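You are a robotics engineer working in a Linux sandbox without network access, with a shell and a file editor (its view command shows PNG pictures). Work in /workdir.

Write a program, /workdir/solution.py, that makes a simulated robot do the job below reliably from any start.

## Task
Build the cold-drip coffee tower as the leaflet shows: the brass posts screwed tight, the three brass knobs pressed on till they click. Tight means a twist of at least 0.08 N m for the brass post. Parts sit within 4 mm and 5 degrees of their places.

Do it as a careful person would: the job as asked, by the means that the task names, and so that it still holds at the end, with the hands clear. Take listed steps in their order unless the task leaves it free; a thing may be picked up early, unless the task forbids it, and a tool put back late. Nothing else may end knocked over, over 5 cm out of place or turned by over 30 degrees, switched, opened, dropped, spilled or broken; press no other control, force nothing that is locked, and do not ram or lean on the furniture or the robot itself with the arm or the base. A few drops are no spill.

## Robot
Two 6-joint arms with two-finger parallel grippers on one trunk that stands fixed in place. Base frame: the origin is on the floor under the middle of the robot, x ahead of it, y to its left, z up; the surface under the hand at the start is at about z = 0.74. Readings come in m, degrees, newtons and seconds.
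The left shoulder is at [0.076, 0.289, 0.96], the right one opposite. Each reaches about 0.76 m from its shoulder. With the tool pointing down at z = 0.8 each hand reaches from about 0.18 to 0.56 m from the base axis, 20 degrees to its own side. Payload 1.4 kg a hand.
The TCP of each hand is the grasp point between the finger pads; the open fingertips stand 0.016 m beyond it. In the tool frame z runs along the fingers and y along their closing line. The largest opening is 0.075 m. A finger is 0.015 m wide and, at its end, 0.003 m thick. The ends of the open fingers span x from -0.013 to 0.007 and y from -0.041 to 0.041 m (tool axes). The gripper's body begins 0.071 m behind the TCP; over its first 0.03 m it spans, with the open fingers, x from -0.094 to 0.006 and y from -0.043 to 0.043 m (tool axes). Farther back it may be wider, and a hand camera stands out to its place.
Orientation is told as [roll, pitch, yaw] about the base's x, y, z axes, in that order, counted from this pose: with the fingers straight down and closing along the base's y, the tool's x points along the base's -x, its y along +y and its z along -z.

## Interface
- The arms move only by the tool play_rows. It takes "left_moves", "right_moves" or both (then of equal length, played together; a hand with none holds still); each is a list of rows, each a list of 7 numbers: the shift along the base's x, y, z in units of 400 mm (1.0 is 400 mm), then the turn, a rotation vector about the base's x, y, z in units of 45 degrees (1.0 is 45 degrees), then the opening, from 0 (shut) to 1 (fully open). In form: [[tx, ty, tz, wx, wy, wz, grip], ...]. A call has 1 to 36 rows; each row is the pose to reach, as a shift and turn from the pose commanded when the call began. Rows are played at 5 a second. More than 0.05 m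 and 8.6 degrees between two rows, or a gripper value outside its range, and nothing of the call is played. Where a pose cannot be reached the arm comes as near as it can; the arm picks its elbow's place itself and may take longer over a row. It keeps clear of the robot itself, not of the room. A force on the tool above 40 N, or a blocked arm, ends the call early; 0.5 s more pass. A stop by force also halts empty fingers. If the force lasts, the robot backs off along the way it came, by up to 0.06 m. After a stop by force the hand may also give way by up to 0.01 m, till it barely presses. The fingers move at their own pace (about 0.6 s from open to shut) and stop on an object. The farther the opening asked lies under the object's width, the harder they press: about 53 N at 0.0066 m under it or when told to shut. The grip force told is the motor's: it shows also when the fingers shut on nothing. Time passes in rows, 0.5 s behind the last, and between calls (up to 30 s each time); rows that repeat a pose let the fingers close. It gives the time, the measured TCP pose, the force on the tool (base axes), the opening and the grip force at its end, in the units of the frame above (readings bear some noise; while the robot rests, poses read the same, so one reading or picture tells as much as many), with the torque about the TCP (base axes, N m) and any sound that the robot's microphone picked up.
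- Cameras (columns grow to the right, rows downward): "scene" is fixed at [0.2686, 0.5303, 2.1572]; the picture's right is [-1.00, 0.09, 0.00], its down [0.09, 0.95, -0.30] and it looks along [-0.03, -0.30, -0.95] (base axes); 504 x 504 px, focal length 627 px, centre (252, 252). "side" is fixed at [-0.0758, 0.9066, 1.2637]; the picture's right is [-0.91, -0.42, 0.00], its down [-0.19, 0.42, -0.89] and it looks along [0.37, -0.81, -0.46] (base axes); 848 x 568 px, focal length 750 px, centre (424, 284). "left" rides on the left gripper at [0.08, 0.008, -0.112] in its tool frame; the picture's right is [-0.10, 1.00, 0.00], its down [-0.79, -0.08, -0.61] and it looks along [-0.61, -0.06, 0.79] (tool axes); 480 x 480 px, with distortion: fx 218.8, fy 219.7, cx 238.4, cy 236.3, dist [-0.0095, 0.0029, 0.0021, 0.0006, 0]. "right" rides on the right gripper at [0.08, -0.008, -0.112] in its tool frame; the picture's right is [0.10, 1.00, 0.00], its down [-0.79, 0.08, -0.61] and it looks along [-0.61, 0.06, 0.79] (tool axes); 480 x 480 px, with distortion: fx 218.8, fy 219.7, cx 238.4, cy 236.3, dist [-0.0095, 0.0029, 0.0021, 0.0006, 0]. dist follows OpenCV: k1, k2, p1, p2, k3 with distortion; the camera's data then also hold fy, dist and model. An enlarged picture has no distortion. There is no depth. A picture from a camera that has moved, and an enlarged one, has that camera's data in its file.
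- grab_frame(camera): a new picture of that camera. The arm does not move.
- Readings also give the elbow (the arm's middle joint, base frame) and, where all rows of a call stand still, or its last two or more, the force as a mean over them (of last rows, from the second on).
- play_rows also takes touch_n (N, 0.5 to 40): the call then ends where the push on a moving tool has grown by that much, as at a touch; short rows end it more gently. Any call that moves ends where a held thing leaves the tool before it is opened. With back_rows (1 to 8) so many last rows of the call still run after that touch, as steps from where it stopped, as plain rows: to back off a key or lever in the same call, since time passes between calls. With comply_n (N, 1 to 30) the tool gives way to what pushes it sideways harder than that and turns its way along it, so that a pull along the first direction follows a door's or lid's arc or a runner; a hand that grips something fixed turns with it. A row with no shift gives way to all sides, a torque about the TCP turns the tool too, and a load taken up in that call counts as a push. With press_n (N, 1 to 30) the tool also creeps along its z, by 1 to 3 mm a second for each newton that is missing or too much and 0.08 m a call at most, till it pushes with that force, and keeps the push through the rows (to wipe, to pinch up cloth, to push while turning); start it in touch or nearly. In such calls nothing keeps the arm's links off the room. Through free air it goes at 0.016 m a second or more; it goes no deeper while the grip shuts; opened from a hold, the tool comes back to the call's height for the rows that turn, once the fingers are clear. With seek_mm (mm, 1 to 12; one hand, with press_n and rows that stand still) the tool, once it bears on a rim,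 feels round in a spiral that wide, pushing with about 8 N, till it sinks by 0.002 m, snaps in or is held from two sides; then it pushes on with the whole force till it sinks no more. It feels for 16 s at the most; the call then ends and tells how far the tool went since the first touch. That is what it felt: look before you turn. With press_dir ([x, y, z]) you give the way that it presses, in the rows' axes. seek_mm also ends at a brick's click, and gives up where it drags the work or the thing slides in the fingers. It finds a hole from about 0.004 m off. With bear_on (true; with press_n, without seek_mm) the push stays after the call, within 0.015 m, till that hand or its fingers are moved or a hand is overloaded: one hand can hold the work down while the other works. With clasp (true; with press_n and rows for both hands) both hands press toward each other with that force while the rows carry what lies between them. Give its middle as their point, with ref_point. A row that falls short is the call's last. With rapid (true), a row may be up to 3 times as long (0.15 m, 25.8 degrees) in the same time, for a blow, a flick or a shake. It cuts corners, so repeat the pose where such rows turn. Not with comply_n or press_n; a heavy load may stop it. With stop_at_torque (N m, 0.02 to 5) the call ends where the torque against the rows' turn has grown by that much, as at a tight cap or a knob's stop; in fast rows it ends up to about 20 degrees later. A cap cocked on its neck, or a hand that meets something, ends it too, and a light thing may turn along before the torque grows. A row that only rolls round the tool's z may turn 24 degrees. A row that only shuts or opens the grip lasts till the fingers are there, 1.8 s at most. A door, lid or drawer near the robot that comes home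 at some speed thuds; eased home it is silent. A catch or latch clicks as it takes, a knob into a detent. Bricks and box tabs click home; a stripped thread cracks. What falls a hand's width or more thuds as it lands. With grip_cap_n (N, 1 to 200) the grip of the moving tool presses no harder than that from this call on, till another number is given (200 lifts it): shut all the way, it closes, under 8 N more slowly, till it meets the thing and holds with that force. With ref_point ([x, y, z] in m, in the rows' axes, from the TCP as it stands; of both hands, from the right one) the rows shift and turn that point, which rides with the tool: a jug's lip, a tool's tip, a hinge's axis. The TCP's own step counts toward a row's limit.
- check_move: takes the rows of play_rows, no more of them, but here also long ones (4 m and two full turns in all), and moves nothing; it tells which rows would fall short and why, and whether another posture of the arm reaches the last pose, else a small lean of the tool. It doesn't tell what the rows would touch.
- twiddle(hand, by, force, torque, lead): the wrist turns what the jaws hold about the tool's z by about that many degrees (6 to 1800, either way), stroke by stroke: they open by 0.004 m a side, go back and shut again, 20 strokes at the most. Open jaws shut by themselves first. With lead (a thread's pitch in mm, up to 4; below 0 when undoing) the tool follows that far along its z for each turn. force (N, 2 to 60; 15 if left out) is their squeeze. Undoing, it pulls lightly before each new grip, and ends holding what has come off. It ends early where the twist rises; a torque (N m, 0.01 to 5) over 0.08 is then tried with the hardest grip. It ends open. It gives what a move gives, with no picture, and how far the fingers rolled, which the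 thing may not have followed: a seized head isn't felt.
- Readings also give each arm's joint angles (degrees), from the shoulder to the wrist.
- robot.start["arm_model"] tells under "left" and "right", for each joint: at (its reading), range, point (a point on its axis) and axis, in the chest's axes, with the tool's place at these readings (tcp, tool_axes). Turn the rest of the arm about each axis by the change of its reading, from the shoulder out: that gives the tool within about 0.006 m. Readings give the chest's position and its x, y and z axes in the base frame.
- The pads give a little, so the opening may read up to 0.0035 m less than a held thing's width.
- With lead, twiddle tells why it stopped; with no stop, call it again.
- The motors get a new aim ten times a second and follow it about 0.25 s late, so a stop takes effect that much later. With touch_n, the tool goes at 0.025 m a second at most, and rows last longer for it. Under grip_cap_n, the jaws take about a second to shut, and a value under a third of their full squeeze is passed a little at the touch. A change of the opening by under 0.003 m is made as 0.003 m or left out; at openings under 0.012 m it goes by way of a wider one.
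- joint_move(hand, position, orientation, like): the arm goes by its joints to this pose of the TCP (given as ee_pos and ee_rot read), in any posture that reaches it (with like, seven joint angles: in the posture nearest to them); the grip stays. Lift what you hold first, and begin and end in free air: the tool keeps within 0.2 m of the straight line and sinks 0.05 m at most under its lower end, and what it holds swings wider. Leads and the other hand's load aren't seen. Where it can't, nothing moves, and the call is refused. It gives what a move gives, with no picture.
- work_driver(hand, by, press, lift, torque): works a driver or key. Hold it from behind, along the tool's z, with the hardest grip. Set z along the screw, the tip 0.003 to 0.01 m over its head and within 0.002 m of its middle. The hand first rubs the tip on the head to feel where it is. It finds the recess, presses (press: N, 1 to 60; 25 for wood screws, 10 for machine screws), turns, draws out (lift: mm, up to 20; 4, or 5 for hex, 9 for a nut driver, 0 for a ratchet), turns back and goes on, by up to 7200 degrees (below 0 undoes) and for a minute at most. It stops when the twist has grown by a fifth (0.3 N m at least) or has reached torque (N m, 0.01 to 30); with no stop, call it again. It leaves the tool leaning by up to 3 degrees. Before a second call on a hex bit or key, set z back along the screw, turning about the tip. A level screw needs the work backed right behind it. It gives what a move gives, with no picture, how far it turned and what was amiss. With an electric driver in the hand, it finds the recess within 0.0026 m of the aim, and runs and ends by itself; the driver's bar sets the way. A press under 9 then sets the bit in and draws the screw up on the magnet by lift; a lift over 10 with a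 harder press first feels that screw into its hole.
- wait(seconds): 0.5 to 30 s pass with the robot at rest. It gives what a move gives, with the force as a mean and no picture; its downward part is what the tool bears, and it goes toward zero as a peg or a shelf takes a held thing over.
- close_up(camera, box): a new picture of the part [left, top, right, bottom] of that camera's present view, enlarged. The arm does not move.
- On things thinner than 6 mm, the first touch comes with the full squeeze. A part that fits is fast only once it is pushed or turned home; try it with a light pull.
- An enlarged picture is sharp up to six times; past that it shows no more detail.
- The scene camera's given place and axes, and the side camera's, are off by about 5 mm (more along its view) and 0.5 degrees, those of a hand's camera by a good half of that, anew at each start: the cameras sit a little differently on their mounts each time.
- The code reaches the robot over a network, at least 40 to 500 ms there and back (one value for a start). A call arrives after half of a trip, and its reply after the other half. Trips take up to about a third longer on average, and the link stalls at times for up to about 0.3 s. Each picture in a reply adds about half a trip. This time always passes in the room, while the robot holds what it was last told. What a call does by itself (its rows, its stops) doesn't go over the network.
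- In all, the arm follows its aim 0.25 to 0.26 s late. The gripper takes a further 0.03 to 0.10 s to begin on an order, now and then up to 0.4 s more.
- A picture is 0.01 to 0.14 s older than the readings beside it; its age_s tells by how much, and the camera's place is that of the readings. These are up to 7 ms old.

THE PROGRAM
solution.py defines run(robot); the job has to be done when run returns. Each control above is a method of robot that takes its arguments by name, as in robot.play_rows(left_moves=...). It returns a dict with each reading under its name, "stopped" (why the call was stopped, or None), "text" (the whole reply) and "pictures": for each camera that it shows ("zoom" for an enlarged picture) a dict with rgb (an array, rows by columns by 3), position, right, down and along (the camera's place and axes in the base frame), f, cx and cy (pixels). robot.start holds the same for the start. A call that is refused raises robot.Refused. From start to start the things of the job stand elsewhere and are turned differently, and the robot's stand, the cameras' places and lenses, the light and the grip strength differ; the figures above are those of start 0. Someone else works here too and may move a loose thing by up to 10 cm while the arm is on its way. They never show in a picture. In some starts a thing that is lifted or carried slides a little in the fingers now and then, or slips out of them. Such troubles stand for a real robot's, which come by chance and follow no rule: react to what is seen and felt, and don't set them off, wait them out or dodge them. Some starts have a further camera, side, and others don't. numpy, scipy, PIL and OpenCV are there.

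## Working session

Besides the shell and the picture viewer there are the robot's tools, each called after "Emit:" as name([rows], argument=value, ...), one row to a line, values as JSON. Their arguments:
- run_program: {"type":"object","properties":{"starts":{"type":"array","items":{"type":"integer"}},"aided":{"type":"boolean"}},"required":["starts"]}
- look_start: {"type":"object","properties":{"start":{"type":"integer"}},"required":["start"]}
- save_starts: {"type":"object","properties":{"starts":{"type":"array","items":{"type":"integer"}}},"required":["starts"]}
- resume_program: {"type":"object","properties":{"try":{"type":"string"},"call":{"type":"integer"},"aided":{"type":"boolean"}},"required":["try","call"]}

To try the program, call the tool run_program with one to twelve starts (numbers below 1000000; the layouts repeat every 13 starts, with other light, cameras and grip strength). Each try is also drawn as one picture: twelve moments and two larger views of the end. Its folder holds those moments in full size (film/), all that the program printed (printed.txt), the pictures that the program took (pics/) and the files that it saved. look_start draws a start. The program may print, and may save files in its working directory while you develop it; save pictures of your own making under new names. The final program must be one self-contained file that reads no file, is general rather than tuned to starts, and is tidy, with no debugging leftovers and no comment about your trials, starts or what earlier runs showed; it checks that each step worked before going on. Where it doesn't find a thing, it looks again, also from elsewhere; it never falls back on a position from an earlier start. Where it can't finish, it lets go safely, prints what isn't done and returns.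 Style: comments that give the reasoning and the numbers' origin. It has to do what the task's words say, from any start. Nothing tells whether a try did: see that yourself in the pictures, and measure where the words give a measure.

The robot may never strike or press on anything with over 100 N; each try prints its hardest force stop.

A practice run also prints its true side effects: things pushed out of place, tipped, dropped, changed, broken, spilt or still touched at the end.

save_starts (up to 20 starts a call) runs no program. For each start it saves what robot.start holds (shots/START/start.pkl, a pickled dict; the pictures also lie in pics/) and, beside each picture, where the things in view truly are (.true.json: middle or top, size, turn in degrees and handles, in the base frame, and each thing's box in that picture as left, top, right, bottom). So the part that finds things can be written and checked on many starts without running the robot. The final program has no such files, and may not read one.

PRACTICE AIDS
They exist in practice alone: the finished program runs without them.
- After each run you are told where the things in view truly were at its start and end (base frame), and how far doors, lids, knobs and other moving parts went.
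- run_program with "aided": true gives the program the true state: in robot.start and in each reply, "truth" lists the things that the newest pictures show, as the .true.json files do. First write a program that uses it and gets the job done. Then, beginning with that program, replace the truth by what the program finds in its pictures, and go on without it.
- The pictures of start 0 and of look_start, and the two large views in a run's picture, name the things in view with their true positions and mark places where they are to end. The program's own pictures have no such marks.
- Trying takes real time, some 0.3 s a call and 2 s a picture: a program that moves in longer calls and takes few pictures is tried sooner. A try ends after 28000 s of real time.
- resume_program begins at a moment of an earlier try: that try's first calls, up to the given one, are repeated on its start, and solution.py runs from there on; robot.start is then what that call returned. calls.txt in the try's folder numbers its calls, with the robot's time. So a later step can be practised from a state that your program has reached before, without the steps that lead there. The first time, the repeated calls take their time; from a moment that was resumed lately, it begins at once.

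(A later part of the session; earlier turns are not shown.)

```bash
cd /workdir; cat src/f_job.py | sed -n 720,1000p
```

```text
            stay = pose(here * (1, 1, 0) * (kind.count > 1))
            arm.move(raised(stay @ goal, max(here[2] - 8 * MM, handling.rest - 2 * MM)), 0.015, push=push)
            STATUS(arm, f'   down {push} {over() @ upright(yaw=arm.bearing(goal[:3, 3]))[:3, :3] * 1e3}')
            if over()[2] > here[2] - 1.2 * MM:
                push += 2.5 if over()[2] > handling.rest + 3 * MM else np.inf
        return over()[2] < min(handling.rest + 3 * MM, handling.entry - 2.5 * MM)

    def press(self, arm, heard):
        """Push the gripped knob straight down, harder step by step, till more snaps than `heard` are heard."""
        q, start = arm.q, arm.tool()
        for push in range(8, 37, 2):  # the pads hold about 28 N, which takes a command of 36
            if arm.snaps > heard or abs(arm.command - arm.q).max() > BLOCKED or not arm.trace([q] * 2, push=push):
                break
            STATUS(arm, f'  push {push:.0f} lag {abs(arm.command - arm.q).max() / DEG:.1f} {(arm.tool() - start)[:3, 3] * 1e3}')
        arm.move(raised(start, -MM))
        return arm.snaps > heard

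    def press_home(self, part, at):
        """Take a knob that stands on its pin anew and press it, in a posture in which the
        soft wrist has a short lever, or two of its joints share it."""
        opening, options = opening_for(part.width()), []
        for arm in self.arms:
            room = self.room(arm, part)
            for tilt in DEG * np.arange(0, 61, 2.5):
                tools = pose(at) @ grasps(KNOB, tilt, 5 * MM)[0]
                weakness = np.maximum(34 - arm.strength(arm.solve(self.base @ tools)[0]), 0)
                cost = room.ease(arm, self.base @ tools, 0.025, opening, TABLE + at[2]) + weakness / 2 + tilt ** 2
                options.append((cost.min(), arm, tools[cost.argmin()]))
        cost, arm, tool = min(options, key=lambda option: option[0])
        if cost == np.inf:
            raise Trouble("neither hand can press the knob")
        LOG('PRESS HOME', arm.side, cost, np.arcsin(-tool[2, 0]) / DEG)
        self.travel(arm, raised(self.base @ tool, 0.025), opening)
        goal = self.sight_tower(arm, at) @ tool
        self.descend(arm, goal, 0.025)
        self.grip(arm, goal, part, HANDLING[KNOB].grip)
        snapped = self.press(arm, arm.snaps)
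        if not snapped:
            arm.barred.append(arm.q)
        arm.grip(opening)
        arm.move(raised(goal, 0.025), 0.05)
        return snapped, arm

    def let_go(self, T, opening):
        """Open the hand over a part that rests at T, and rise clear of it."""
        hold, self.held = self.held, None
        rise = hold.rise(hold.arm.tool() @ hold.H)
        hold.arm.load, hold.part.T = 0.0, T
        hold.arm.grip(opening)
        hold.arm.move(raised(hold.arm.tool(), rise), 0.06)

    def sits(self, arm, at):
        """Whether the pending part sits at its place; till it is fast it may stand 5 mm proud."""
        part, kind = self.pending, self.pending.kind
        view = arm.look(outline(kind, self.base @ pose(at), 0.012))
        tower = self.sight_tower(arm, at + kind.height / 2 * UP, view)
        cover = [(self.tower_shape(), inv(view.pose) @ tower)]
        fit = self.sight_seated(view, kind, tower @ pose(at), cover)
        if fit.score < 0.35:  # it may lie askew
            fit = view.find(kind.shape, inv(view.pose) @ tower @ pose(at), 0.02,
                            leeway_of(kind, 6 * MM, 8 * MM, 8 * DEG), cover, count=6)
        off = offset(tower @ pose(at), view.pose @ fit.T)
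        SNAP(view, [(kind.shape, fit.T, cover)], f'inspect {fit.score:.2f}')
        LOG('INSPECT', kind.name, round(fit.score, 2), off * U6)
        again, part.missed = part.missed, fit.score < 0.35
        if part.missed:  # it is given up only after a second look
            self.pending = None if again else part
            raise (Lost if again else Trouble)(f"the {kind.name} is not seen in the tower")
        part.T = self.base @ pose(at) @ nudge(off)
        return norm(off[:2]) < 3.5 * MM and abs(off[2]) < (3 if part.fast else 8) * MM and norm(off[3:]) < 4 * DEG

    def tighten(self, part, at):
        """Screw a standing brass post down, clockwise, stroke by stroke."""
        opening, options = opening_for(part.width()), []
        for arm in self.arms:
            room, post = self.room(arm, part), levelled(self.base @ pose(at))
            post = upright(post[:3, 3], arm.bearing(post[:3, 3]) + np.pi)
            for tilt in TILTS:
                family = grasps(BRASS_POST, tilt, 0.062)[0]
                easy = room.ease(arm, post @ family, 0.065, opening, TABLE) < 2
                runs = np.flatnonzero(np.diff(np.r_[0, easy, 0])).reshape(-1, 2)
                # Best are strokes of up to half a turn, a slight tilt, and the arm that is there.
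                merit = (arm is self.last) - 8 * abs(tilt - 10 * DEG)
                options += [(min(b - a, 19) + merit, arm, tilt, yaw_of(post) + YAWS[[b - 1, a]])
                            for a, b in runs if b - a > 3]
        if not options:
            raise Trouble("neither hand can turn the brass post")
        _, arm, tilt, (first, last) = max(options, key=lambda option: option[0])
        LOG('TIGHTEN', arm.side, tilt / DEG, (first - last) / DEG)
        grasp = grasps(BRASS_POST, tilt, 0.062)[0][0]

        def at_post(tower, yaw):
            return upright(apply(tower, at + 2 * MM * UP), yaw) @ grasp
        self.travel(arm, raised(at_post(self.base, first), 0.065), opening)
        tower = self.sight_tower(arm, at + 0.03 * UP)
        self.descend(arm, at_post(tower, first), 0.065)
        steps = np.linspace(0, last - first, 2 + int((first - last) / (7.5 * DEG)))[1:]
        tight, most = False, part.screwed + 2400 * DEG
        while part.screwed < most:
            tower = self.sight_tower(arm, at + 0.03 * UP)
            self.grip(arm, at_post(tower, first), part, 30)
            start, centre = arm.tool(), apply(arm.tool(), PAD)
            path = arm.solve(raised(turned(start, centre, steps), steps / (2 * np.pi) * MM))[0]
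            # The thread has four turns.  Toward its end the twist is read every 30, then
            # every 15 degrees, as going on with a tight post would turn the loose base.
            done = 0
            while done < len(path):
                piece = path[done:][:2 if part.screwed > 1370 * DEG else 4 if part.screwed > 950 * DEG else None]
                arm.trace(piece, push=1.0)
                done, part.screwed = done + len(piece), part.screwed + abs(steps[0]) * len(piece)
                STATUS(arm, f'  stroke {part.screwed / DEG:.0f} lag {(arm.command - arm.q) / DEG}')
                if arm.moment[2] > 0.15:
                    break
            # Friction adds 0.08 N m to the reading, rarely 0.14.  So 0.18 in a second,
            # short turn with a firmer grip proves the 0.08 asked for.
            if arm.moment[2] > 0.13 or part.screwed > 1300 * DEG:
                arm.send([arm.command], grip_cap_n=45)
                arm.trace(arm.solve(turned(arm.tool(), centre, DEG * np.array([-2, -4])))[0], push=1.0)
                STATUS(arm, f'  proof lag {(arm.command - arm.q) / DEG}')
                tight = arm.moment[2] > 0.18
            arm.grip(opening)
            if tight:
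                break
            back = np.linspace(first + steps[done - 1], first, 2 + len(steps) // 2)[1:]
            arm.trace(arm.solve(at_post(tower, back))[0], rapid=True)
        arm.move(raised(arm.tool(), 0.065), 0.06)
        return tight, arm

    # The steps

    def clear_ahead(self):
        """Move the parts that the grown tower would put out of reach, while it is still low."""
        for part in self.loose:
            later, earlier = copy(self), list(HANDLING)[:list(HANDLING).index(part.kind)]
            later.built = self.built + [(kind, at) for kind in earlier for at in self.places(kind)]
            later.loose = [other for other in self.loose if other.kind not in earlier]
            then, now = (min(option[0] for option in job.options(part)) for job in (later, self))
            then > 1.5 and LOG('ahead', part.kind.name, then, now)
            if then > max(now + 1.5, 2.2) and self.plan(part, later)[0] < np.inf:
                self.set_down(self.pick(part, later))

    def make_room(self, part):
        """Move a neighbour away that keeps the fingers from a part."""
        for other in sorted(self.loose, key=lambda other: apart(other.T, part.T))[1:4]:
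            without = copy(self)
            without.loose = [rest for rest in self.loose if rest is not other]
            if without.plan(part)[0] < np.inf and self.plan(other, self)[0] < np.inf:
                self.pick(other, self)
                return self.put_aside(part.T)

    def bring(self, kind, at):
        """Fetch a part of this kind and let go of it at its place.  Gives the arm."""
        parts = [self.pending] if self.pending else [part for part in self.loose if part.kind is kind]
        if not parts:
            self.vain.clear()  # one of those places may have been right after all
            raise Lost(f"no {kind.name} is to be seen")
        cost, part = min(((self.plan(part)[0], part) for part in parts), key=lambda choice: choice[0])
        if cost == np.inf and not self.pending:
            self.make_room(part)
        for _ in range(5):
            poses = self.pick(part)
            if poses is None:
                break
            self.set_down(poses)
        else:
            raise Trouble(f"the {kind.name} cannot be brought to the tower")
        arm = self.last = self.held.arm
        heard = arm.snaps
        self.insert(at)
        self.pending = part
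        if kind is KNOB:
            part.fast = self.press(arm, heard)
        self.let_go(self.base @ pose(at), HANDLING[kind].release)
        return arm

    def return_to(self, at):
        """Bring a hand over the pending part, to look at it.  Gives the arm."""
        part = self.pending
        part.T = self.base @ pose(at)
        cost, arm, _, grasp = min(self.options(part), key=lambda option: option[0])
        if cost == np.inf:
            raise Trouble(f"neither hand gets to the {part.kind.name}")
        self.travel(arm, raised(part.T @ grasp, rise_of(part.kind, grasp)), opening_for(part.width()))
        return arm

    def fit_part(self, kind, at):
        """One step of the leaflet, or what a setback has left of it."""
        if not (self.pending and self.sits(self.return_to(at), at)):
            if not self.sits(self.bring(kind, at), at):
                raise Trouble(f"the {kind.name} does not sit right")
        part = self.pending
        if not part.fast:
            part.fast, arm = (self.tighten if kind is BRASS_POST else self.press_home)(part, at)
            if not (self.sits(arm, at) and part.fast):
                part.fast = False
                raise Trouble(f"the {kind.name} does not get fast")
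        self.loose.remove(part)
        self.built.append((kind, at))
        self.pending = None

    def free_hands(self, trouble=None):
        """After a setback: draw the hand back, and put down what it still holds."""
        hold = self.held
        if hold and hold.empty():
            part, self.held, hold.arm.load = hold.part, None, 0.0
            self.fallen.add(part.kind)
            # What falls from just over its place may well have landed on it.
            seat = self.base @ pose(self.places(part.kind)[0])
            if part.kind is self.due() and apart(hold.arm.tool() @ hold.H, seat) < 0.015:
                self.pending = part
            else:
                self.loose.remove(part)
        for arm in self.arms:
            if not self.parked(arm):
                arm.relax()
                if arm.opening == 0 and not self.held:
                    arm.grip(min(arm.width + 9 * MM, FULL))
                if self.room(arm).clearance(arm, arm.q, arm.width) < 0.02:
                    arm.move(raised(arm.tool(), 0.065), 0.05)
        if self.held:
            self.pending = None
            self.put_aside(self.base if isinstance(trouble, TowerLost) else None)  # it may stand anywhere near

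    def persist(self, step):
        """Do a step; after a setback put things in order and try again, twelve times in all."""
        trouble, doubt = None, None
        for _ in range(12):
            try:
                if trouble or self.held:
                    self.free_hands(trouble)
                if doubt and self.area is not None:
                    self.fallen.add(self.due())
                    self.survey(tower=isinstance(doubt, TowerLost))
                doubt = None
                return step()
            except (Trouble, self.robot.Refused, LinAlgError) as error:
                LOG('!! SETBACK', repr(error))
                print(f"Setback: {error}.")
                trouble = error
                if isinstance(error, Lost) and not isinstance(doubt, TowerLost):
                    doubt = error
        raise trouble

    def work(self):
        for arm in self.arms:
            arm.jump(arm.solve(self.parking(arm))[0])
        self.persist(self.get_ready)
        with suppress(Trouble):  # it only makes later steps easier
            self.persist(self.clear_ahead)
        self.build()

    def build(self):
        while kind := self.due():
            CHECKPOINT(self, f'{len(self.built):02d}')
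            at = self.places(kind)[0]
            self.persist(lambda: self.fit_part(kind, at))

    def leave(self):
        """End with empty hands, clear of the tower."""
        try:
            self.persist(lambda: (self.free_hands(), *map(self.park, self.arms)))
        except Exception as error:
            print(f"The hands could not be cleared: {error}.")


def run(robot):
    job = Job(robot)
    try:
        job.work()
    except Exception as error:  # whatever it was, the hands must still let go
        print(f"Stopped: {error}.")
    job.leave()
    lacking = job.lacking()
    left = ", ".join(f"{lacking[kind]} x {kind.name}" for kind in HANDLING if kind in lacking)
    print(f"Not done: {left}." if left else "The tower is built.")
```

```bash
cd /workdir; cat src/e_room.py; cat dev/hook.py; cat dev/main.py; cat dev/resume.txt; cat dev/lg.sh
```

```text
# ---------------------------------------------------------------- free space

CELL, ORIGIN, CELLS = 2 * MM, np.array([-0.2, -0.8]), (560, 800)  # the map's grid
MARGINS = MM * np.array([0, 2, 4, 7, 10, 15, 22, 30])
PLATFORM = np.array([0.16, 0.435, 0.862])  # front, side and top of the robot's own, measured in pictures


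def box(x, y, z, counts):
    """Points that fill a box given in mm."""
    return MM * np.stack(np.meshgrid(*map(np.linspace, *zip(x, y, z), counts)), -1).reshape(-1, 3)


def finger_points(opening):
    z = np.linspace(FINGER[0, 0] + 2.5 * MM, FINGER[-1, 0], 12)
    far, thick = (np.interp(-z, -FINGER[:, 0], FINGER[:, k]) for k in (1, 2))
    return np.vstack([np.c_[6.2 * MM + share * (far - 6.2 * MM), side * (opening / 2 + layer * thick), z]
                      for side in (-1, 1) for share in np.linspace(0, 1, 5) for layer in (0, 1 - 0.5 * share)])


# The rest of the hand in tool axes, from the robot's data and from pictures:
# its body, the wrist behind it, and the camera with its stalk.
HAND = np.vstack([
    box((-94, 8), (-45, 45), (-70, -100), (10, 9, 2)), box((-74, -14), (-30, 30), (-120, -200), (2, 4, 4)),
    apply(pose((0.088, 0, -0.122), rot((0, -0.65, 0))), box((-14, 14), (-24, 24), (-14, 14), (3, 5, 3))),
    box((0, 60), (-8, 8), (-120, -120), (6, 2, 1))])
DECK = Shape()  # the platform as something that hides things
DECK.solids.append(solid(box((-200, 160), (-435, 435), (800, 862), (2, 2, 2))))
BALL = np.vstack([-UP, circle(1, 0, 8)[0], circle(0.7, -0.7, 6)[0]])  # lower half of a unit ball


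def cell(points):
    index = np.rint((points[..., :2] - ORIGIN) / CELL).astype(int)
    return tuple(np.clip(index[..., k], 0, CELLS[k] - 1) for k in (0, 1))


def cell_points(stride=1):
    """The cells' middles on the table."""
    xy = ORIGIN + CELL * np.moveaxis(np.mgrid[:CELLS[0]:stride, :CELLS[1]:stride], 0, -1)
    return np.dstack([xy, np.full(xy.shape[:2], TABLE)])


def disc(radius):
    return cv2.getStructuringElement(cv2.MORPH_ELLIPSE, (2 * round(radius / CELL) + 1,) * 2)


def stand_heights(cameras, places):
    """Heights of the leaflet stands: wide colourless areas behind the parts' places
    where no picture shows wood.  None rises faster than 4 in 1 or above 0.29 m."""
    grid = cell_points(2)
    wood, pale = np.zeros((2, *grid.shape[:2]), bool)
    for sights in cameras:
        table = table_tint([view for view, _ in sights])
        for view, _ in sights:
            points = apply(inv(view.pose), grid)
            u = view.pixels(points)
            tint, seen = tints(view.colours(u), table), view.contains(u) & (grid[..., 0] > 0.3)
            seen[seen] = view.uncovered(points[seen])
            wood |= seen & (likeness(tint, BARE) > 0.3)
            pale |= seen & (tint[..., 1] < -0.06) & (tint[..., 2] < -0.1)
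    for x, y, _ in places:
        pale &= (grid[..., 0] > x) | (abs(grid[..., 1] - y) > 0.12)
    mask = cv2.medianBlur(cv2.resize(np.uint8(pale & ~wood), CELLS[::-1], interpolation=cv2.INTER_NEAREST), 7)
    _, labels, sizes, _ = cv2.connectedComponentsWithStats(mask)
    mask &= sizes[labels, cv2.CC_STAT_WIDTH] > 0.16 / CELL  # wider than any part
    mask = np.maximum.accumulate(mask, axis=0)  # what lies behind them is avoided, too
    mask = cv2.morphologyEx(mask, cv2.MORPH_OPEN, disc(0.04))
    # The leaflet's drawings of wooden parts leave notches up to 0.22 m wide.
    mask = cv2.dilate(cv2.morphologyEx(mask, cv2.MORPH_CLOSE, np.ones((1, 131))), disc(4 * MM))
    return TABLE + np.minimum(4 * CELL * cv2.distanceTransform(mask, cv2.DIST_L2, 3), 0.29)


class Room:
    """How high things stand at each spot, and how far an arm keeps from them."""

    def __init__(self, ground, things):
        self.heights = heights = ground.astype(np.float32)
        grid = cell_points()
        for kind, T in things:
            reach = kind.radius + kind.height * np.sin(lean_of(T)) + CELL
            window = tuple(slice(a, b + 1) for a, b in zip(cell(T[:3, 3] - reach), cell(T[:3, 3] + reach)))
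            for planes in kind.bulk.solids:
                planes = planes @ inv(T)
                rise = np.where(abs(planes[:, 2]) < 1e-6, 1e-6, planes[:, 2])
                z = (CELL / 4 - grid[window][..., :2] @ planes[:, :2].T - planes[:, 3]) / rise
                top, bottom = z[..., rise > 0].min(-1), z[..., rise < 0].max(-1)
                heights[window] = np.maximum(heights[window], np.where(top > bottom, top, 0))
        self.grown = np.stack([cv2.dilate(heights, disc(margin)) for margin in MARGINS])

    def gap(self, points, support=0.0):
        """The widest margin that all points keep from what is higher than `support`;
        below 0 if one is inside something."""
        heights = self.grown[(slice(None), *cell(points))]
        above = np.where(heights > support + 2 * MM, points[..., 2] - heights, 1).min(-1)
        count = (np.moveaxis(above, 0, -1) > MARGINS).sum(-1)
        return np.where(count, MARGINS[count - 1], np.minimum(above[0], -MM))

    def clearance(self, arm, q, opening, support=0.0, load=np.zeros((0, 3))):
        """The gap for the arm at q; only the fingers may come close to `support`."""
        T, (_, axes, p) = arm.tool(q), arm.chain(q)
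        motor = p[..., 4, :] + 0.02 * arm.axes[4].sum() * axes[..., 4, :]
        links = np.stack([motor, p[..., 3, :], (2 * p[..., 3, :] + p[..., 2, :]) / 3], -2)
        links = (links[..., None, :] + 0.05 * BALL).reshape(*q.shape[:-1], -1, 3)
        return np.minimum(self.gap(apply(T, finger_points(opening)), support),
                          self.gap(np.concatenate([apply(T, np.vstack([HAND, load])), links], -2)))

    def ease(self, arm, tools, rise, opening, support):
        """The cost of working at these tool poses and up to `rise` above them:
        about 1 for an awkward pose, infinite for an impossible one."""
        q, slack = arm.solve(tools)
        slack = np.minimum(slack, arm.solve(raised(tools, rise))[1])
        cost, fit = np.full(slack.shape, np.inf), slack > 1.5 * DEG
        if fit.any():
            q = q[fit]
            gap = self.clearance(arm, q, opening, support)
            # The robot refuses poses at which the hand, as read, is within 10 to 20 mm of its platform.
            read = apply(arm.chain(q)[0], np.vstack([finger_points(opening), HAND]))
            near = np.maximum(0.022 - norm(np.maximum(abs(read) - PLATFORM, 0), axis=-1).min(-1), 0)
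            cost[fit] = (np.where(gap > 0, (6 * MM / (abs(gap) + MM)) ** 2, np.inf) + (near / (5 * MM)) ** 2
                         + np.exp(1 - slack[fit] / (7 * DEG)) + 0.15 * norm((q - NEUTRAL)[:, 4:], axis=1) ** 2
                         + 8 * sum(abs(q - barred).max(-1) < 12 * DEG for barred in arm.barred))
        return cost

    def route(self, arm, goal, opening, load):
        """Joint angles to pass on the way to `goal`: the shortest way that keeps
        30 mm clear, over poses above and behind both ends; else the clearest."""
        def gap(a, b):
            count = 3 + int(abs(b - a).max() / (1.5 * DEG))
            return self.clearance(arm, np.linspace(a, b, count), opening, load=load).min()

        def exits(q):
            T = arm.tool(q)
            inward = -heading(arm.bearing(T[:3, 3]))
            shifts = [dz * UP + dr * inward for dz in (0.03, 0.06, 0.1, 0.15, 0.22) for dr in (0, 0.05, 0.11, 0.2)]
            options, slack = arm.solve(pose(shifts) @ T)
            own = gap(q, q)
            options = [(o, gap(q, o)) for o in options[slack > 0]]
            # Leaving an end costs nothing as long as the way is no tighter than the end itself.
            return [(q, 1.0)] + [(o, 1.0 if g >= min(own, 15 * MM) else g) for o, g in options]

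        ways = [(a, b, min(ga, gb)) for (a, ga), (b, gb) in product(exits(arm.q), exits(goal))]
        ways.sort(key=lambda way: norm(np.diff([arm.q, way[0], way[1], goal], axis=0), axis=1).sum())
        best, widest = None, -np.inf
        for a, b, ends in ways:
            if ends > widest and min(gap(a, a), gap(b, b)) > widest and (found := min(ends, gap(a, b))) > widest:
                best, widest = [a, b, goal], found
        return best, widest


# ---- development hooks (not part of the final program)
import pickle, time, os, functools, traceback, sys
np.set_printoptions(precision=2,suppress=True,linewidth=220,legacy='1.25')
U6=np.array([1e3]*3+[1/DEG]*3)
SHAPES={k:v.shape for k,v in KIT.items()}
_N=[0]; _R=[None]
def LOG(*a):
    r=_R[0]
    if r is None: return
    with open('log.txt','a') as f: print(f'[{r.n} {r.t:.0f}]',*a,file=f)
def STATUS(arm,tag=''):
    r=arm.reply; LOG(tag,'F',np.array(r.get(arm.side+'_mean force',r[arm.side+'_wrist_force'])),'M',arm.moment,'w %.1f g %.0f'%(arm.width*1e3,r[arm.side+'_grip_force']))
def overlay(view,items,k=1):
    im=cv2.resize(view.rgb[:,:,::-1],None,fx=k,fy=k,interpolation=cv2.INTER_CUBIC) if k!=1 else view.rgb[:,:,::-1].copy()
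    for (shape,T,cover),col in zip(items,[(0,255,0),(255,0,255),(255,255,0),(0,0,255)]*9):
        P,W,u,n=view.edges(shape,T,cover)
        for p in u: cv2.circle(im,tuple(np.rint(((p+.5)*k-.5)*4).astype(int).tolist()),2,col,-1,cv2.LINE_AA,2)
    return im
def SNAP(view,items,name):
    if _R[0] is None: return
    os.makedirs('dbg',exist_ok=True); n=_R[0].n
    im=overlay(view,items); cv2.putText(im,f'{n} {name}',(3,14),0,.45,(0,0,255),1)
    f=f'dbg/{n:04d}'
    while os.path.exists(f+'.jpg'): f+='b'
    cv2.imwrite(f+'.jpg',im)
    pickle.dump((view.pose,[(T,) for _,T,_ in items],name),open(f+'.pkl','wb'))
def DUMP(job,name,x): pickle.dump(x,open(name+'.pkl','wb'))
class Proxy:
    def __init__(s,robot,n=0): s.r=robot; s.n=n; s.start=robot.start; s.Refused=robot.Refused; s.t=robot.start['time']; _R[0]=s
    def __getattr__(s,k):
        f=getattr(s.r,k)
        def g(**kw):
            s.n+=1; r=f(**kw); s.t=r.get('time',s.t)
            if r.get('stopped'): LOG('!! STOPPED',r['stopped'][:90])
            if r.get('heard'): LOG('!! HEARD',r['heard'])
            if 'out of reach' in r.get('text',''): LOG('!! SHORT',r['text'][r['text'].index('out of reach'):][44:150].split(chr(10))[0])
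            if k in('play_rows','joint_move'):
                with open('rec.pkl','ab') as o: pickle.dump((s.n,k,kw,{a:b for a,b in r.items() if a not in('pictures','text')}),o)
            return r
        return g
_take=Arm.take
def _take2(self,reply):
    cmd=getattr(self,'_cmd',None); self._cmd=None; self.reply=reply; _take(self,reply)
    if _R[0] is not None and cmd is not None:
        with open('joints.pkl','ab') as o: pickle.dump((_R[0].n,self.side,cmd,self.q.copy(),self.play.copy()),o)
Arm.take=_take2
_send=Arm.send
def _send2(self,commands,*a,**k):
    self._cmd=np.array(commands)[-1]; return _send(self,commands,*a,**k)
Arm.send=_send2
def _enc(x):
    if isinstance(x,Kind): return ('KIND',x.name)
    if isinstance(x,Part): return ('PART',x.kind.name,x.T,{k:v for k,v in x.__dict__.items() if k not in('kind','T')})
    if isinstance(x,(list,tuple)): return type(x)(map(_enc,x))
    return x
def _dec(x):
    if isinstance(x,tuple) and x and isinstance(x[0],str) and x[0]=='KIND': return KIT[x[1]]
    if isinstance(x,tuple) and x and isinstance(x[0],str) and x[0]=='PART':
        p=Part(KIT[x[1]],x[2]); p.__dict__.update(x[3]); return p
    if isinstance(x,(list,tuple)): return type(x)(map(_dec,x))
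    return x
def CHECKPOINT(job,name):
    if _R[0] is None: return
    st={k:_enc(v) for k,v in job.__dict__.items() if k in('base','built','loose','rack','shift','area','surveys')}; st['fallen']=[k.name for k in job.fallen]; st['stands']=job.stands.astype(np.float16)
    arms=[{k:v for k,v in a.__dict__.items() if k not in('robot','reply','lens')} for a in job.arms]
    if not os.path.exists('first.pkl'): pickle.dump(job.robot.start,open('first.pkl','wb'))
    pickle.dump((job.robot.n,st,arms),open(f'ck{name}_{job.robot.n}.pkl','wb')); LOG('==== checkpoint',name)
def RESTORE(robot,path):
    n,st,arms=pickle.load(open(path,'rb')); first=pickle.load(open(os.path.dirname(path)+'/first.pkl','rb'))
    if robot is None:
        class p: pass
    else: p=Proxy(robot,n)
    p.start=first; job=Job(p)
    job.__dict__.update({k:_dec(v) for k,v in st.items()}); job.stands=job.stands.astype(float).round(3); job.fallen={KIT[k] for k in job.fallen}
    for a,d in zip(job.arms,arms): a.__dict__.update(d)
    return job


def run(robot):
    ck=open('/workdir/dev/resume.txt').read().strip() if robot.start['time']>1 else None
    try:
        job=RESTORE(robot,ck) if ck else Job(Proxy(robot))
        try: (job.build if ck else job.work)()
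        except Trouble as e: LOG(traceback.format_exc()); print('FAILED at',len(job.built),repr(e)[:200])
        else: print('DONE',job.robot.t,'setbacks',open('log.txt').read().count('SETBACK'))
        job.leave()
    except Exception as e:
        LOG(traceback.format_exc()); print('CRASH',repr(e)[:200])
#!/bin/bash
# lg.sh run [from-pattern]
grep -v "times; it has\|KEY stop\|\] found\|\] travel" /workdir/runs/$1/log.txt | cut -c1-${W:-190}cat: dev/resume.txt: No such file or directory
```

```bash
cd /workdir; cat runs/032_start140/log.txt | grep -v "stroke\|held\|  tower\|close\|dip\|down \|land\|gripped\|lifted\|proof" | cut -c1-170 | head -130
```

```text
[10 4] found base [474.17 108.82 754.5 ] lean 0 yaw 0 [(0.59, False)]
[10 4] found dark shelf [654.29 233.21 745.  ] lean 0 yaw 0 [(0.55, False)]
[10 4] found pale shelf [660.76 441.74 745.  ] lean 0 yaw 0 [(0.54, False)]
[10 4] found black post [432.97 417.2  799.  ] lean 0 yaw 0 [(0.64, False)]
[10 4] found black post [423.05 313.13 799.  ] lean 0 yaw 0 [(0.64, False)]
[10 4] found black post [428.02 365.11 799.  ] lean 0 yaw 0 [(0.63, False)]
[10 4] found knob [ 454.83 -201.57  750.  ] lean 0 yaw 0 [(0.55, False)]
[10 4] found knob [ 541.6  -245.54  750.  ] lean 0 yaw 0 [(0.54, False)]
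[10 4] found lid [ 548.98 -137.17  755.  ] lean 0 yaw 0 [(0.53, False)]
[10 4] found brass post [489.05 412.09 810.  ] lean 0 yaw 0 [(0.52, False)]
[10 4] found knob [709.25  95.67 750.  ] lean 0 yaw 0 [(0.51, False)]
[10 4] found brass post [479.14 308.07 810.  ] lean 0 yaw 0 [(0.49, False)]
[10 4] found brass post [484.07 360.13 810.  ] lean 0 yaw 0 [(0.48, False)]
[10 4] found screen [449.84 -90.59 750.5 ] lean 0 yaw 0 [(0.47, False)]
[10 4] found carafe [645.53 -70.3  774.5 ] lean 0 yaw 0 [(0.45, False)]
[10 4] found tank [ 451.29 -284.73  779.  ] lean 0 yaw 0 [(0.41, False)]
[10 4] found cup [601.27  71.4  764.  ] lean 0 yaw 0 [(0.41, False)]
[10 4] travel left [447.87 119.29 887.13] gap 30.0 slack 38.90307804244721
[14 20] travel left [472.76 107.32 880.4 ] gap 30.0 slack 17.540338644671277
[17 26] travel left [474.21 110.49 878.59] gap 30.0 slack 6.582292716958145
[20 33] travel left [397.24 110.14 877.45] gap 30.0 slack 61.0358793378929
[23 40] travel left [416.49 180.12 891.01] gap 30.0 slack 57.00453324969824
[26 46] travel left [463.62 114.8  878.26] gap 30.0 slack 21.490895399401513
[29 52] travel left [475.01 144.74 874.05] gap 30.0 slack 21.996952443932408
[32 59] travel left [446.02  86.11 874.19] gap 30.0 slack 23.799489815212382
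[35 68] travel left [331.08 177.76 886.19] gap 30.0 slack 28.86415946903581
[38 75] calibrated left [-26.47  -0.05   0.24] [-0.76 -1.21  0.13 -3.12 -1.78 -4.49] [-3.25  0.5  -0.61 -0.4   0.11  0.1 ] [-0.15 -0.12]
[38 75] travel left [ 94.63 496.96 990.  ] gap 30.0 slack 7.066237499948196
[39 82] travel right [436.31  72.34 880.7 ] gap 30.0 slack 34.41054113773386
[44 92] travel right [388.63 116.24 873.54] gap 30.0 slack 25.003347823235828
[47 99] travel right [481.24  22.67 873.26] gap 30.0 slack 25.09308784939411
[50 108] travel right [446.51  34.23 877.58] gap 30.0 slack 48.44681222728024
[53 113] travel right [385.78  76.76 891.23] gap 30.0 slack 51.62484422806629
[56 119] travel right [431.61  66.05 907.38] gap 30.0 slack 10.448017477947465
[59 124] travel right [373.26   7.89 876.15] gap 30.0 slack 56.11500133530092
[62 132] calibrated right [-9.11 -1.35 -2.52] [-0.72 -0.67  0.2   0.86 -2.15  0.46] [ 1.01  2.12  1.08 -0.29 -0.1  -0.1 ] [-0.24 -0.08]
[62 132] travel right [  94.63 -496.96  990.  ] gap 30.0 slack 10.33914176199175
[71 140] travel left [ 330.36  227.53 1000.  ] gap 30.0 slack 5.655148547553433
[85 148] travel left [ 323.01  395.77 1100.  ] gap 30.0 slack 11.246862561495146
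[96 156] travel left [ 289.26  139.4  1100.  ] gap 30.0 slack 11.168720530152571
[103 163] travel left [ 94.63 496.96 990.  ] gap 30.0 slack 7.066237499948196
[104 170] travel right [ 330.36 -227.53 1020.  ] gap 30.0 slack 5.183343636892216
[118 176] travel right [ 323.01 -395.77 1100.  ] gap 30.0 slack 14.25236814045868
[129 184] travel right [ 289.26 -139.4  1100.  ] gap 30.0 slack 14.25663312221762
[135 191] travel right [  94.63 -496.96  990.  ] gap 30.0 slack 10.33914176199175
[136 198] found dark shelf [650.14 237.02 745.  ] lean 0 yaw 0 [(0.98, True)]
[136 198] found pale shelf [654.76 444.31 745.  ] lean 0 yaw 0 [(0.9, True)]
[136 198] found lid [ 548.46 -134.1   755.  ] lean 0 yaw 0 [(1.12, True)]
[136 198] found screen [447.98 -86.6  750.5 ] lean 0 yaw 0 [(1.08, True)]
[136 198] found black post [433.39 418.7  799.  ] lean 0 yaw 0 [(1.04, True)]
[136 198] found black post [422.99 314.34 799.  ] lean 0 yaw 0 [(1.02, True)]
[136 198] found black post [427.92 366.27 799.  ] lean 0 yaw 0 [(1.01, True)]
[136 198] found knob [699.64 103.24 750.  ] lean 0 yaw 0 [(1.0, True)]
[136 198] found brass post [483.42 360.79 810.  ] lean 0 yaw 0 [(0.89, True)]
[136 198] found carafe [645.53 -70.33 774.5 ] lean 0 yaw 0 [(0.88, False)]
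[136 198] found brass post [478.64 308.83 810.  ] lean 0 yaw 0 [(0.87, True)]
[136 198] found brass post [484.27 414.2  810.  ] lean 0 yaw 0 [(0.85, True)]
[136 198] found knob [ 452.42 -201.25  750.  ] lean 0 yaw 0 [(0.84, True)]
[136 198] found knob [ 538.61 -244.31  750.  ] lean 0 yaw 0 [(0.81, True)]
[136 198] found cup [600.74  68.77 764.  ] lean 0 yaw 0 [(0.8, True)]
[136 198] found tank [ 450.25 -283.57  779.  ] lean 0 yaw 0 [(0.7, True)]
[136 198] ahead knob inf 2.670211132644793
[136 198] PICK knob left cost 5.01 tilt 52 [699.64 103.24 740.  ] lean 0 to lean 0
[136 198] travel left [692.56 105.82 789.77] gap 30.0 slack 11.517494756233424
[140 235] locate knob 0.61 [ 9.55 -7.74 -2.97  0.   -0.   -0.  ]
[140 235] PICK knob left cost 6.21 tilt 54 [709.19  95.5  737.03] lean 0 to lean 0
[140 235] travel left [702.01  98.11 786.46] gap 30.0 slack 5.545253760428298
[143 242] locate knob 0.64 [ 1.15 -0.05 -0.2  -0.   -0.   -0.  ]
[153 250] SET DOWN knob [ 470. -150.  740.] 0.5639578395097575 tilt 54
[153 250] travel left [ 464.86 -144.05  789.42] gap 30.0 slack 54.86267889304771
[161 265]   set [ 4.88  0.85  1.85  0.21 -1.41 -0.06] F [-3.3  4.4  2.6] M [ 0.    0.02 -0.02] w 16.5 g 51
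[163 268] ahead cup 2.594760033463427 0.35919533497596945
[163 268] PICK cup left cost 2.07 tilt 37 [600.74  68.77 740.  ] lean 0 to lean 0
[163 268] travel left [594.68  70.98 820.02] gap 30.0 slack 30.487286214694187
[166 280] locate cup 0.51 [-0.83  4.25 -1.57  0.06  0.24 -0.  ]
[175 288] SET DOWN cup [500. -30. 740.] 0.06990278704654776 tilt 38
[175 288] travel left [494.45 -25.59 820.  ] gap 30.0 slack 51.525391714702565
[183 301]   set [ 2.98  0.25  0.31  0.11 -0.66 -0.13] F [-5.7  3.2  2.7] M [0.05 0.04 0.  ] w 53.9 g 26
[185 304] ==== checkpoint 01
[185 304] PICK brass post left cost 0.32 tilt 30 [478.64 308.83 754.  ] lean 0 
[185 304]   share 0.7704918032786885
[185 304] travel left [472.9  308.83 898.46] gap 30.0 slack 56.68712321902196
[188 314] locate brass post 0.72 [-1.23 -0.25 -1.36  0.32 -0.   -0.  ]
[195 322] travel left [518.54  76.51 902.49] gap 30.0 slack 39.12273468080407
[215 343] INSPECT brass post 0.72 [ 0.25 -0.02  3.62 -0.02  0.26 -0.  ]
[215 343] TIGHTEN left 48.0 140.00000000000003
[215 343] travel left [517.83  69.94 902.78] gap 30.0 slack 14.95008902017734
[333 519] INSPECT brass post 0.72 [ 0.16 -0.04 -0.14 -0.24  0.18 -0.  ]
[333 519] ==== checkpoint 02
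[333 519] PICK brass post left cost 0.23 tilt 22 [483.42 360.79 754.  ] lean 0 
[333 519] travel left [478.51 360.79 898.7 ] gap 30.0 slack 42.919156847484125
[336 529] locate brass post 0.71 [-2.29  0.16 -0.64  0.41  0.03 -0.  ]
[343 538] travel left [479.74 173.8  902.71] gap 30.0 slack 40.26624334852025
[363 559] INSPECT brass post 0.74 [ 0.18  0.04  3.56 -0.09  0.3   0.  ]
[363 559] TIGHTEN left 7.499999999999999 200.00000000000003
[363 559] travel left [485.74 169.78 904.37] gap 30.0 slack 4.837471484072526
[463 722] INSPECT brass post 0.72 [-0.06 -0.    0.11 -0.02 -0.07  0.  ]
[463 722] ==== checkpoint 03
[463 722] PICK brass post left cost 0.18 tilt 22 [484.27 414.2  754.  ] lean 0 
[463 722] travel left [479.44 415.05 898.7 ] gap 30.0 slack 38.91486974988285
[466 733] locate brass post 0.71 [ 1.05 -1.18 -0.15  0.38 -0.01 -0.  ]
[473 742] travel left [415.16  97.36 902.72] gap 30.0 slack 43.712982062614095
[496 768] INSPECT brass post 0.72 [ 0.22 -0.02  3.58 -0.04  0.25 -0.  ]
[496 768] TIGHTEN left 7.499999999999999 220.00000000000006
[496 768] travel left [419.55  90.14 904.37] gap 30.0 slack 7.484070921978776
[566 899] INSPECT brass post 0.72 [-0.02 -0.    0.09 -0.03  0.01  0.  ]
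[566 899] ==== checkpoint 04
[566 899] PICK cup right cost 1.75 tilt 22 [502.44 -31.73 740.  ] lean 0 to lean 0
[566 899] travel left [ 94.63 496.96 990.  ] gap 30.0 slack 7.066237499948196
[567 910] travel right [498.19 -34.17 820.8 ] gap 30.0 slack 41.393789613248536
[571 921] locate cup 0.56 [-2.1   0.38 -2.37 -0.17 -0.05  0.  ]
[580 928] !! SETBACK Trouble('there is no room to put the cup down')
[584 934] SET DOWN cup [480. -20. 740.] 0.042885880927061096 tilt 23
[584 934] travel right [476.27 -23.16 820.8 ] gap 30.0 slack 47.37153640719011
[592 945]   set [-0.69  0.23 -2.44  0.01  0.18  0.04] F [-3.  -1.9  4.1] M [-0.09  0.06 -0.07] w 55.2 g 25
[594 948] PICK lid right cost 1.83 tilt 22 [ 548.46 -134.1   740.  ] lean 0 to lean 0
[594 948] travel right [ 543.84 -135.78  802.5 ] gap 30.0 slack 43.65632539646473
[597 957] locate lid 0.62 [-1.52 -1.27 -4.21 -0.14  0.06  0.  ]
[609 967] !! SETBACK Trouble('there is no room to put the lid down')
[613 973] SET DOWN lid [ 550. -100.  740.] 0.04912931230665065 tilt 23
[613 973] travel right [ 545.23 -101.74  802.5 ] gap 30.0 slack 38.476437826043885
[619 981]   set [-1.   -0.07 -4.04  0.    0.26 -0.06] F [-0.9 -0.5  3.9] M [-0.08  0.14  0.01] w 16.5 g 51
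[621 983] PICK lid right cost 1.84 tilt 22 [ 549.08 -100.41  740.  ] lean 0 to lean 0
[621 983] travel right [ 544.47 -102.08  802.5 ] gap 30.0 slack 37.60323621137082
[624 991] locate lid 0.62 [ 0.14 -0.1  -3.87 -0.1   0.12 -0.  ]
[634 1000] !! SETBACK Trouble('there is no room to put the lid down')
[638 1005] SET DOWN lid [ 550. -100.  740.] 0.048913928641597666 tilt 23
[638 1005] travel right [ 545.54 -101.68  802.5 ] gap 30.0 slack 38.55369877876367
[645 1014]   set [ 0.18  0.26 -3.65 -0.1  -0.09 -0.01] F [ 1.7 -0.5  3.2] M [-0.05  0.17  0.05] w 16.5 g 51
[647 1017] PICK lid right cost 1.84 tilt 22 [550.08 -99.69 740.  ] lean 0 to lean 0
```

View /workdir/runs/032_start140/film.png

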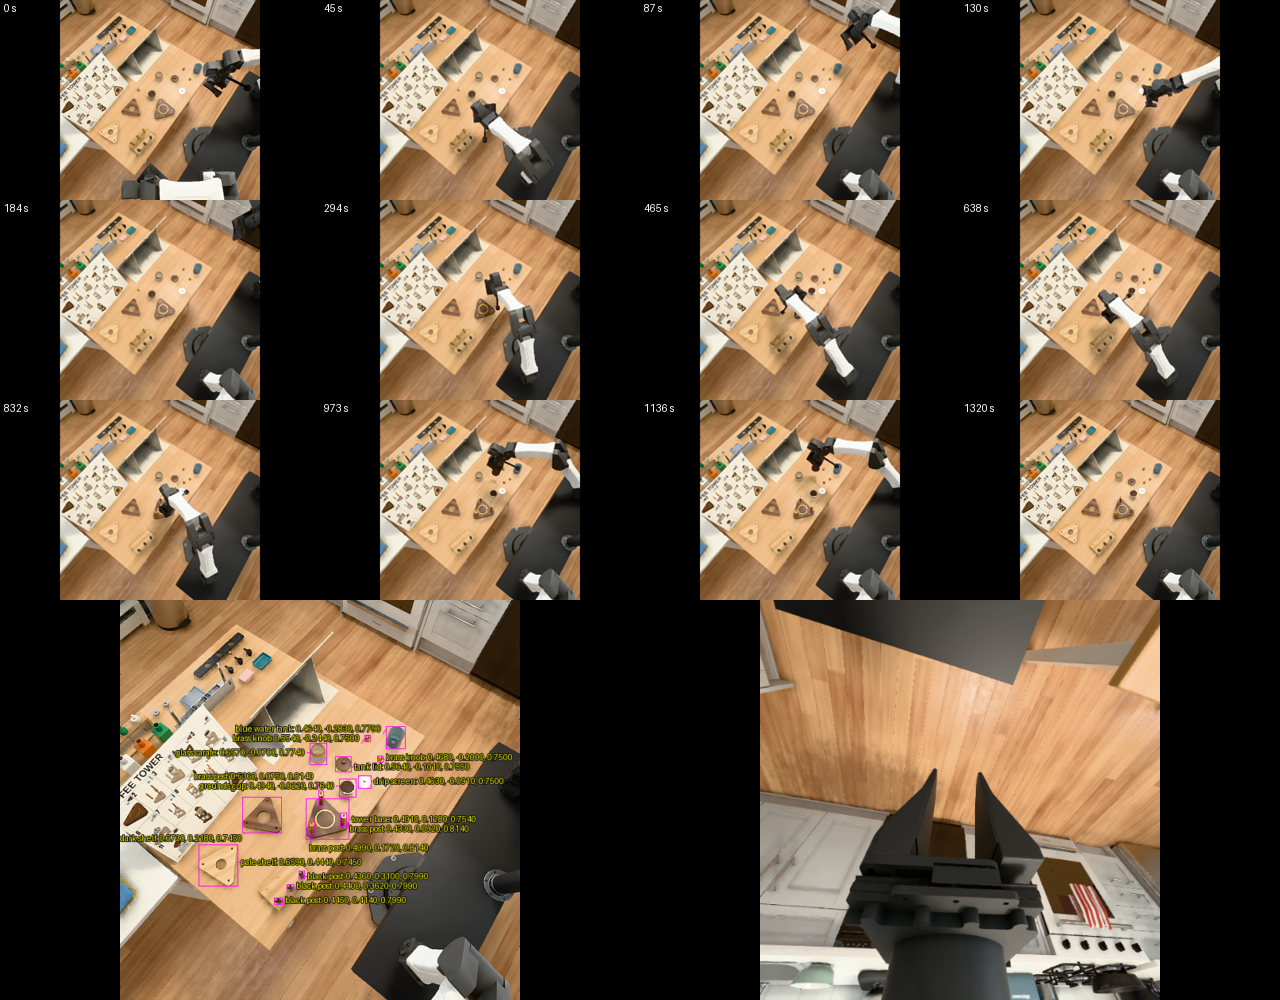

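```bash
cd /workdir; ls runs/032_start140/ck*; cat dev/lib.py | head -60; cat dev/an44.py; cat dev/an73.py
```

```text
runs/032_start140/ck01_185.pkl
runs/032_start140/ck02_333.pkl
runs/032_start140/ck03_463.pkl
runs/032_start140/ck04_566.pkl
import glob as _g
for _f in sorted(_g.glob('/workdir/src/[a-z]_*.py'))+['/workdir/dev/hook.py']: exec(compile(open(_f).read(),_f,'exec'))
NAMES={'tower base':'base','glass carafe':'carafe','grounds cup':'cup','drip screen':'screen','blue water tank':'tank','tank lid':'lid','brass knob':'knob'}
def tpose(t):
    n=NAMES.get(t['name'],t['name']); T=upright((*t['centre'][:2],t['foot_top_z'][0]),(t['yaw']+90)*DEG)
    if n=='base' or 'shelf' in n: T=T@pose((-.015,0,0))
    return n,T
def mkview(rgb,focal,centre):
    return View(dict(rgb=rgb,f=focal[0],fy=focal[1],cx=centre[0]+.5,cy=centre[1]+.5,right=[1,0,0],down=[0,1,0],along=[0,0,1],position=[0,0,0]))
def fit_dims(make,par,items,rounds=4,spans=(1.2,.8,.5),free=None):
    """items: [view,T,leeway,prior]; par in mm"""
    names=free or list(par)
    for rd in range(rounds):
        A=np.eye(len(names))/2.**2; g=np.zeros(len(names)); S=make(**par); qs=[]
        for it in items:
            v,T,lee,prior=it[:4]
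            f=v.refine(S,T,lee,spans=spans,prior=prior); it[1]=T=f.T; qs.append(f.score)
            P,W,u,n=v.edges(S,T); eye=inv(T)[:3,3]; P0=S.edges(eye)[0]
            idx=np.linalg.norm(P[:,None]-P0[None],axis=2).argmin(1)
            sc=v.focal[0]*MM/apply(T,P)[:,2]; sp=np.maximum(spans[0]*sc,1.5); r,st=v.nearest_edges(u,n,sp)
            w=W*st**2/(4*((.15*sc)**2+.16))/(1+(2*r/sp)**2)**2
            Jp=np.stack([((v.pixels(apply(T@nudge(e*1e-5),P))-u)*n).sum(1)/1e-5 for e in np.eye(6)],1); cols=[]
            for k in names:
                P1=make(**dict(par,**{k:par[k]+1e-4})).edges(eye)[0]
                cols.append(((v.pixels(apply(T,P1[idx]))-u)*n).sum(1)/1e-4 if len(P1)==len(P0) else 0*r)
            Js=np.stack(cols,1); Pi=np.diag(1/np.array(lee)**2)
            Hi=np.linalg.inv(Jp.T@(Jp*w[:,None])+Pi); C=Js.T@(Jp*w[:,None])
            A+=Js.T@(Js*w[:,None])-C@Hi@C.T; g+=Js.T@(w*r)-C@Hi@(Jp.T@(w*r)-Pi@offset(prior,T))
        for k,x in zip(names,np.linalg.solve(A,g)): par[k]+=float(x)
    print({k:round(par[k],2) for k in names},'q',round(np.mean(qs),3),'sd',np.sqrt(np.diag(np.linalg.inv(A))))
    return par
import json
def loadpic(p):
    d=json.load(open(p+'.json')); d['rgb']=cv2.imread(p+'.png')[:,:,::-1].copy(); return d
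def truth(n):
    out={}
    for m in (n%13,n%13+13):
        for f in _g.glob(f'/workdir/shots/{m}/pics/*.true.json'):
            t=json.load(open(f)); t=t if isinstance(t,list) else t['things']
            for x in t:
                k,T=tpose(x)
                if k in SHAPES: out[(k,*np.round(T[:2,3],2))]=(k,T)
    res=[]
    for k,T in out.values():
        if not any(k==k2 and apart(T,T2)<.01 for k2,T2 in res): res.append((k,T))
    return res
def tiles(n):
    d=_g.glob(f'/workdir/runs/01[23]_start{n}')[0]
    return View(loadpic(d+'/pics/003_scene')),[View(loadpic(f[:-4])) for f in sorted(_g.glob(d+'/pics/0*_zoom.png'))[:8]]
def callpics(run):
    """call number -> picture dict"""
    import json
    calls=[int(l.split()[0]) for l in open(f'/workdir/runs/{run}/calls.txt') if 'close_up' in l]
    fs=sorted(_g.glob(f'/workdir/runs/{run}/pics/*_zoom.json'),key=lambda f:int(os.path.basename(f).split('_')[0]))
    assert len(calls)==len(fs),(len(calls),len(fs))
    def load(n):
        f=fs[calls.index(n)]; d=json.load(open(f)); d['rgb']=cv2.imread(f[:-4]+'png')[:,:,::-1].copy(); return View(d)
    return load
exec(open('/workdir/dev/plan_all.py').read().split("if __name__")[0])
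for run in sys.argv[1:]:
    job=RESTORE(None,_g.glob(f'runs/{run}/ck01_*')[0]); out=[]; cur=[]; t0=time.time()
    LOG=lambda *a: a[0]=='  share' and out.append('sh%.2f'%a[1])
    def pick(part,later=None):
        cur[:]=[part]; pl=job.plan(part,later); out.append(f'AHEAD {part.kind.name} {part.T[:2,3]} {pl[0]:.1f}'); return pl[3]
    def set_down(poses): cur[0].T=poses[0]; out.append(f'-> {poses[0][:2,3]}')
    job.pick,job.set_down=pick,set_down
    job.clear_ahead(); t1=time.time()
    while kind:=job.due():
        at=job.places(kind)[0]
        ps=[(job.plan(p),p) for p in job.loose if p.kind is kind]
        if ps:
            pl,p=min(ps,key=lambda x:x[0][0])
            if pl[0]<np.inf:
                ab=raised(p.T@pl[2],rise_of(kind,pl[2],p.T)); n=len(out); v=job.viewpoint(pl[1],p,ab)
                if len(out)>n: out[-1]+=kind.name[:2]+kind.name[-2:]+('' if v is ab else '>t%.0f'%tilt_of(v))
            job.loose.remove(p)
            (pl[0]>1.5) and out.append(f"{kind.name[:2]+kind.name[-2:]}:"+(f"{pl[1].side[0]}{tilt_of(pl[2]):.0f}/{pl[0]:.1f}{'' if pl[3] is None else 'STAGE'}" if pl[0]<np.inf else 'XXXX'))
        else: out.append('missing '+kind.name)
        job.built.append((kind,at))
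    print(run[-2:],' '.join(out),'%.0fs+%.0fs'%(t1-t0,time.time()-t1),flush=True)
exec(open('/workdir/dev/plan_all.py').read().split("if __name__")[0])
cks={}
for f in sorted(_g.glob('runs/02[4-9]_start*/ck01_*')): cks[int(f.split('start')[1].split('/')[0])%13]=f
for seed in range(int(sys.argv[1]),int(sys.argv[2])):
    rng=np.random.default_rng(seed); lay=sorted(cks)[seed%len(cks)]
    job=RESTORE(None,cks[lay]); out=[]; cur=[]; t0=time.time()
    rounds=[p for p in job.loose if not p.kind.plate and 'post' not in p.kind.name]
    xy=[p.T[:2,3].copy() for p in rounds]
    for p,k in zip(rounds,rng.permutation(len(xy))): p.T[:2,3]=xy[k]+rng.uniform(-.01,.01,2)
    for p in job.loose:
        if p.kind.plate: p.T=p.T@upright(yaw=rng.uniform(0,6.28))
    job.base=job.base@upright(yaw=rng.uniform(0,6.28))
    LOG=lambda *a:None
    def pick(part,later=None):
        cur[:]=[part]; pl=job.plan(part,later); out.append(f'AHEAD {part.kind.name} {pl[0]:.1f}'); return pl[3]
    def set_down(poses): cur[0].T=poses[0]
    job.pick,job.set_down=pick,set_down
    job.clear_ahead(); t1=time.time()
    while kind:=job.due():
        at=job.places(kind)[0]
        ps=[(job.plan(p),p) for p in job.loose if p.kind is kind]
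        if ps:
            pl,p=min(ps,key=lambda x:x[0][0])
            job.loose.remove(p)
            (pl[0]>4.5) and out.append(f"{kind.name[:2]+kind.name[-2:]}{(p.T[:2,3]*1e3).astype(int)}:"+(f"{pl[1].side[0]}{tilt_of(pl[2]):.0f}/{pl[0]:.1f}{'' if pl[3] is None else 'STAGE'}" if pl[0]<np.inf else 'XXXX'))
        else: out.append('missing '+kind.name)
        job.built.append((kind,at))
    print(seed,lay,' '.join(out),'%.0fs'%(time.time()-t0),flush=True)
```

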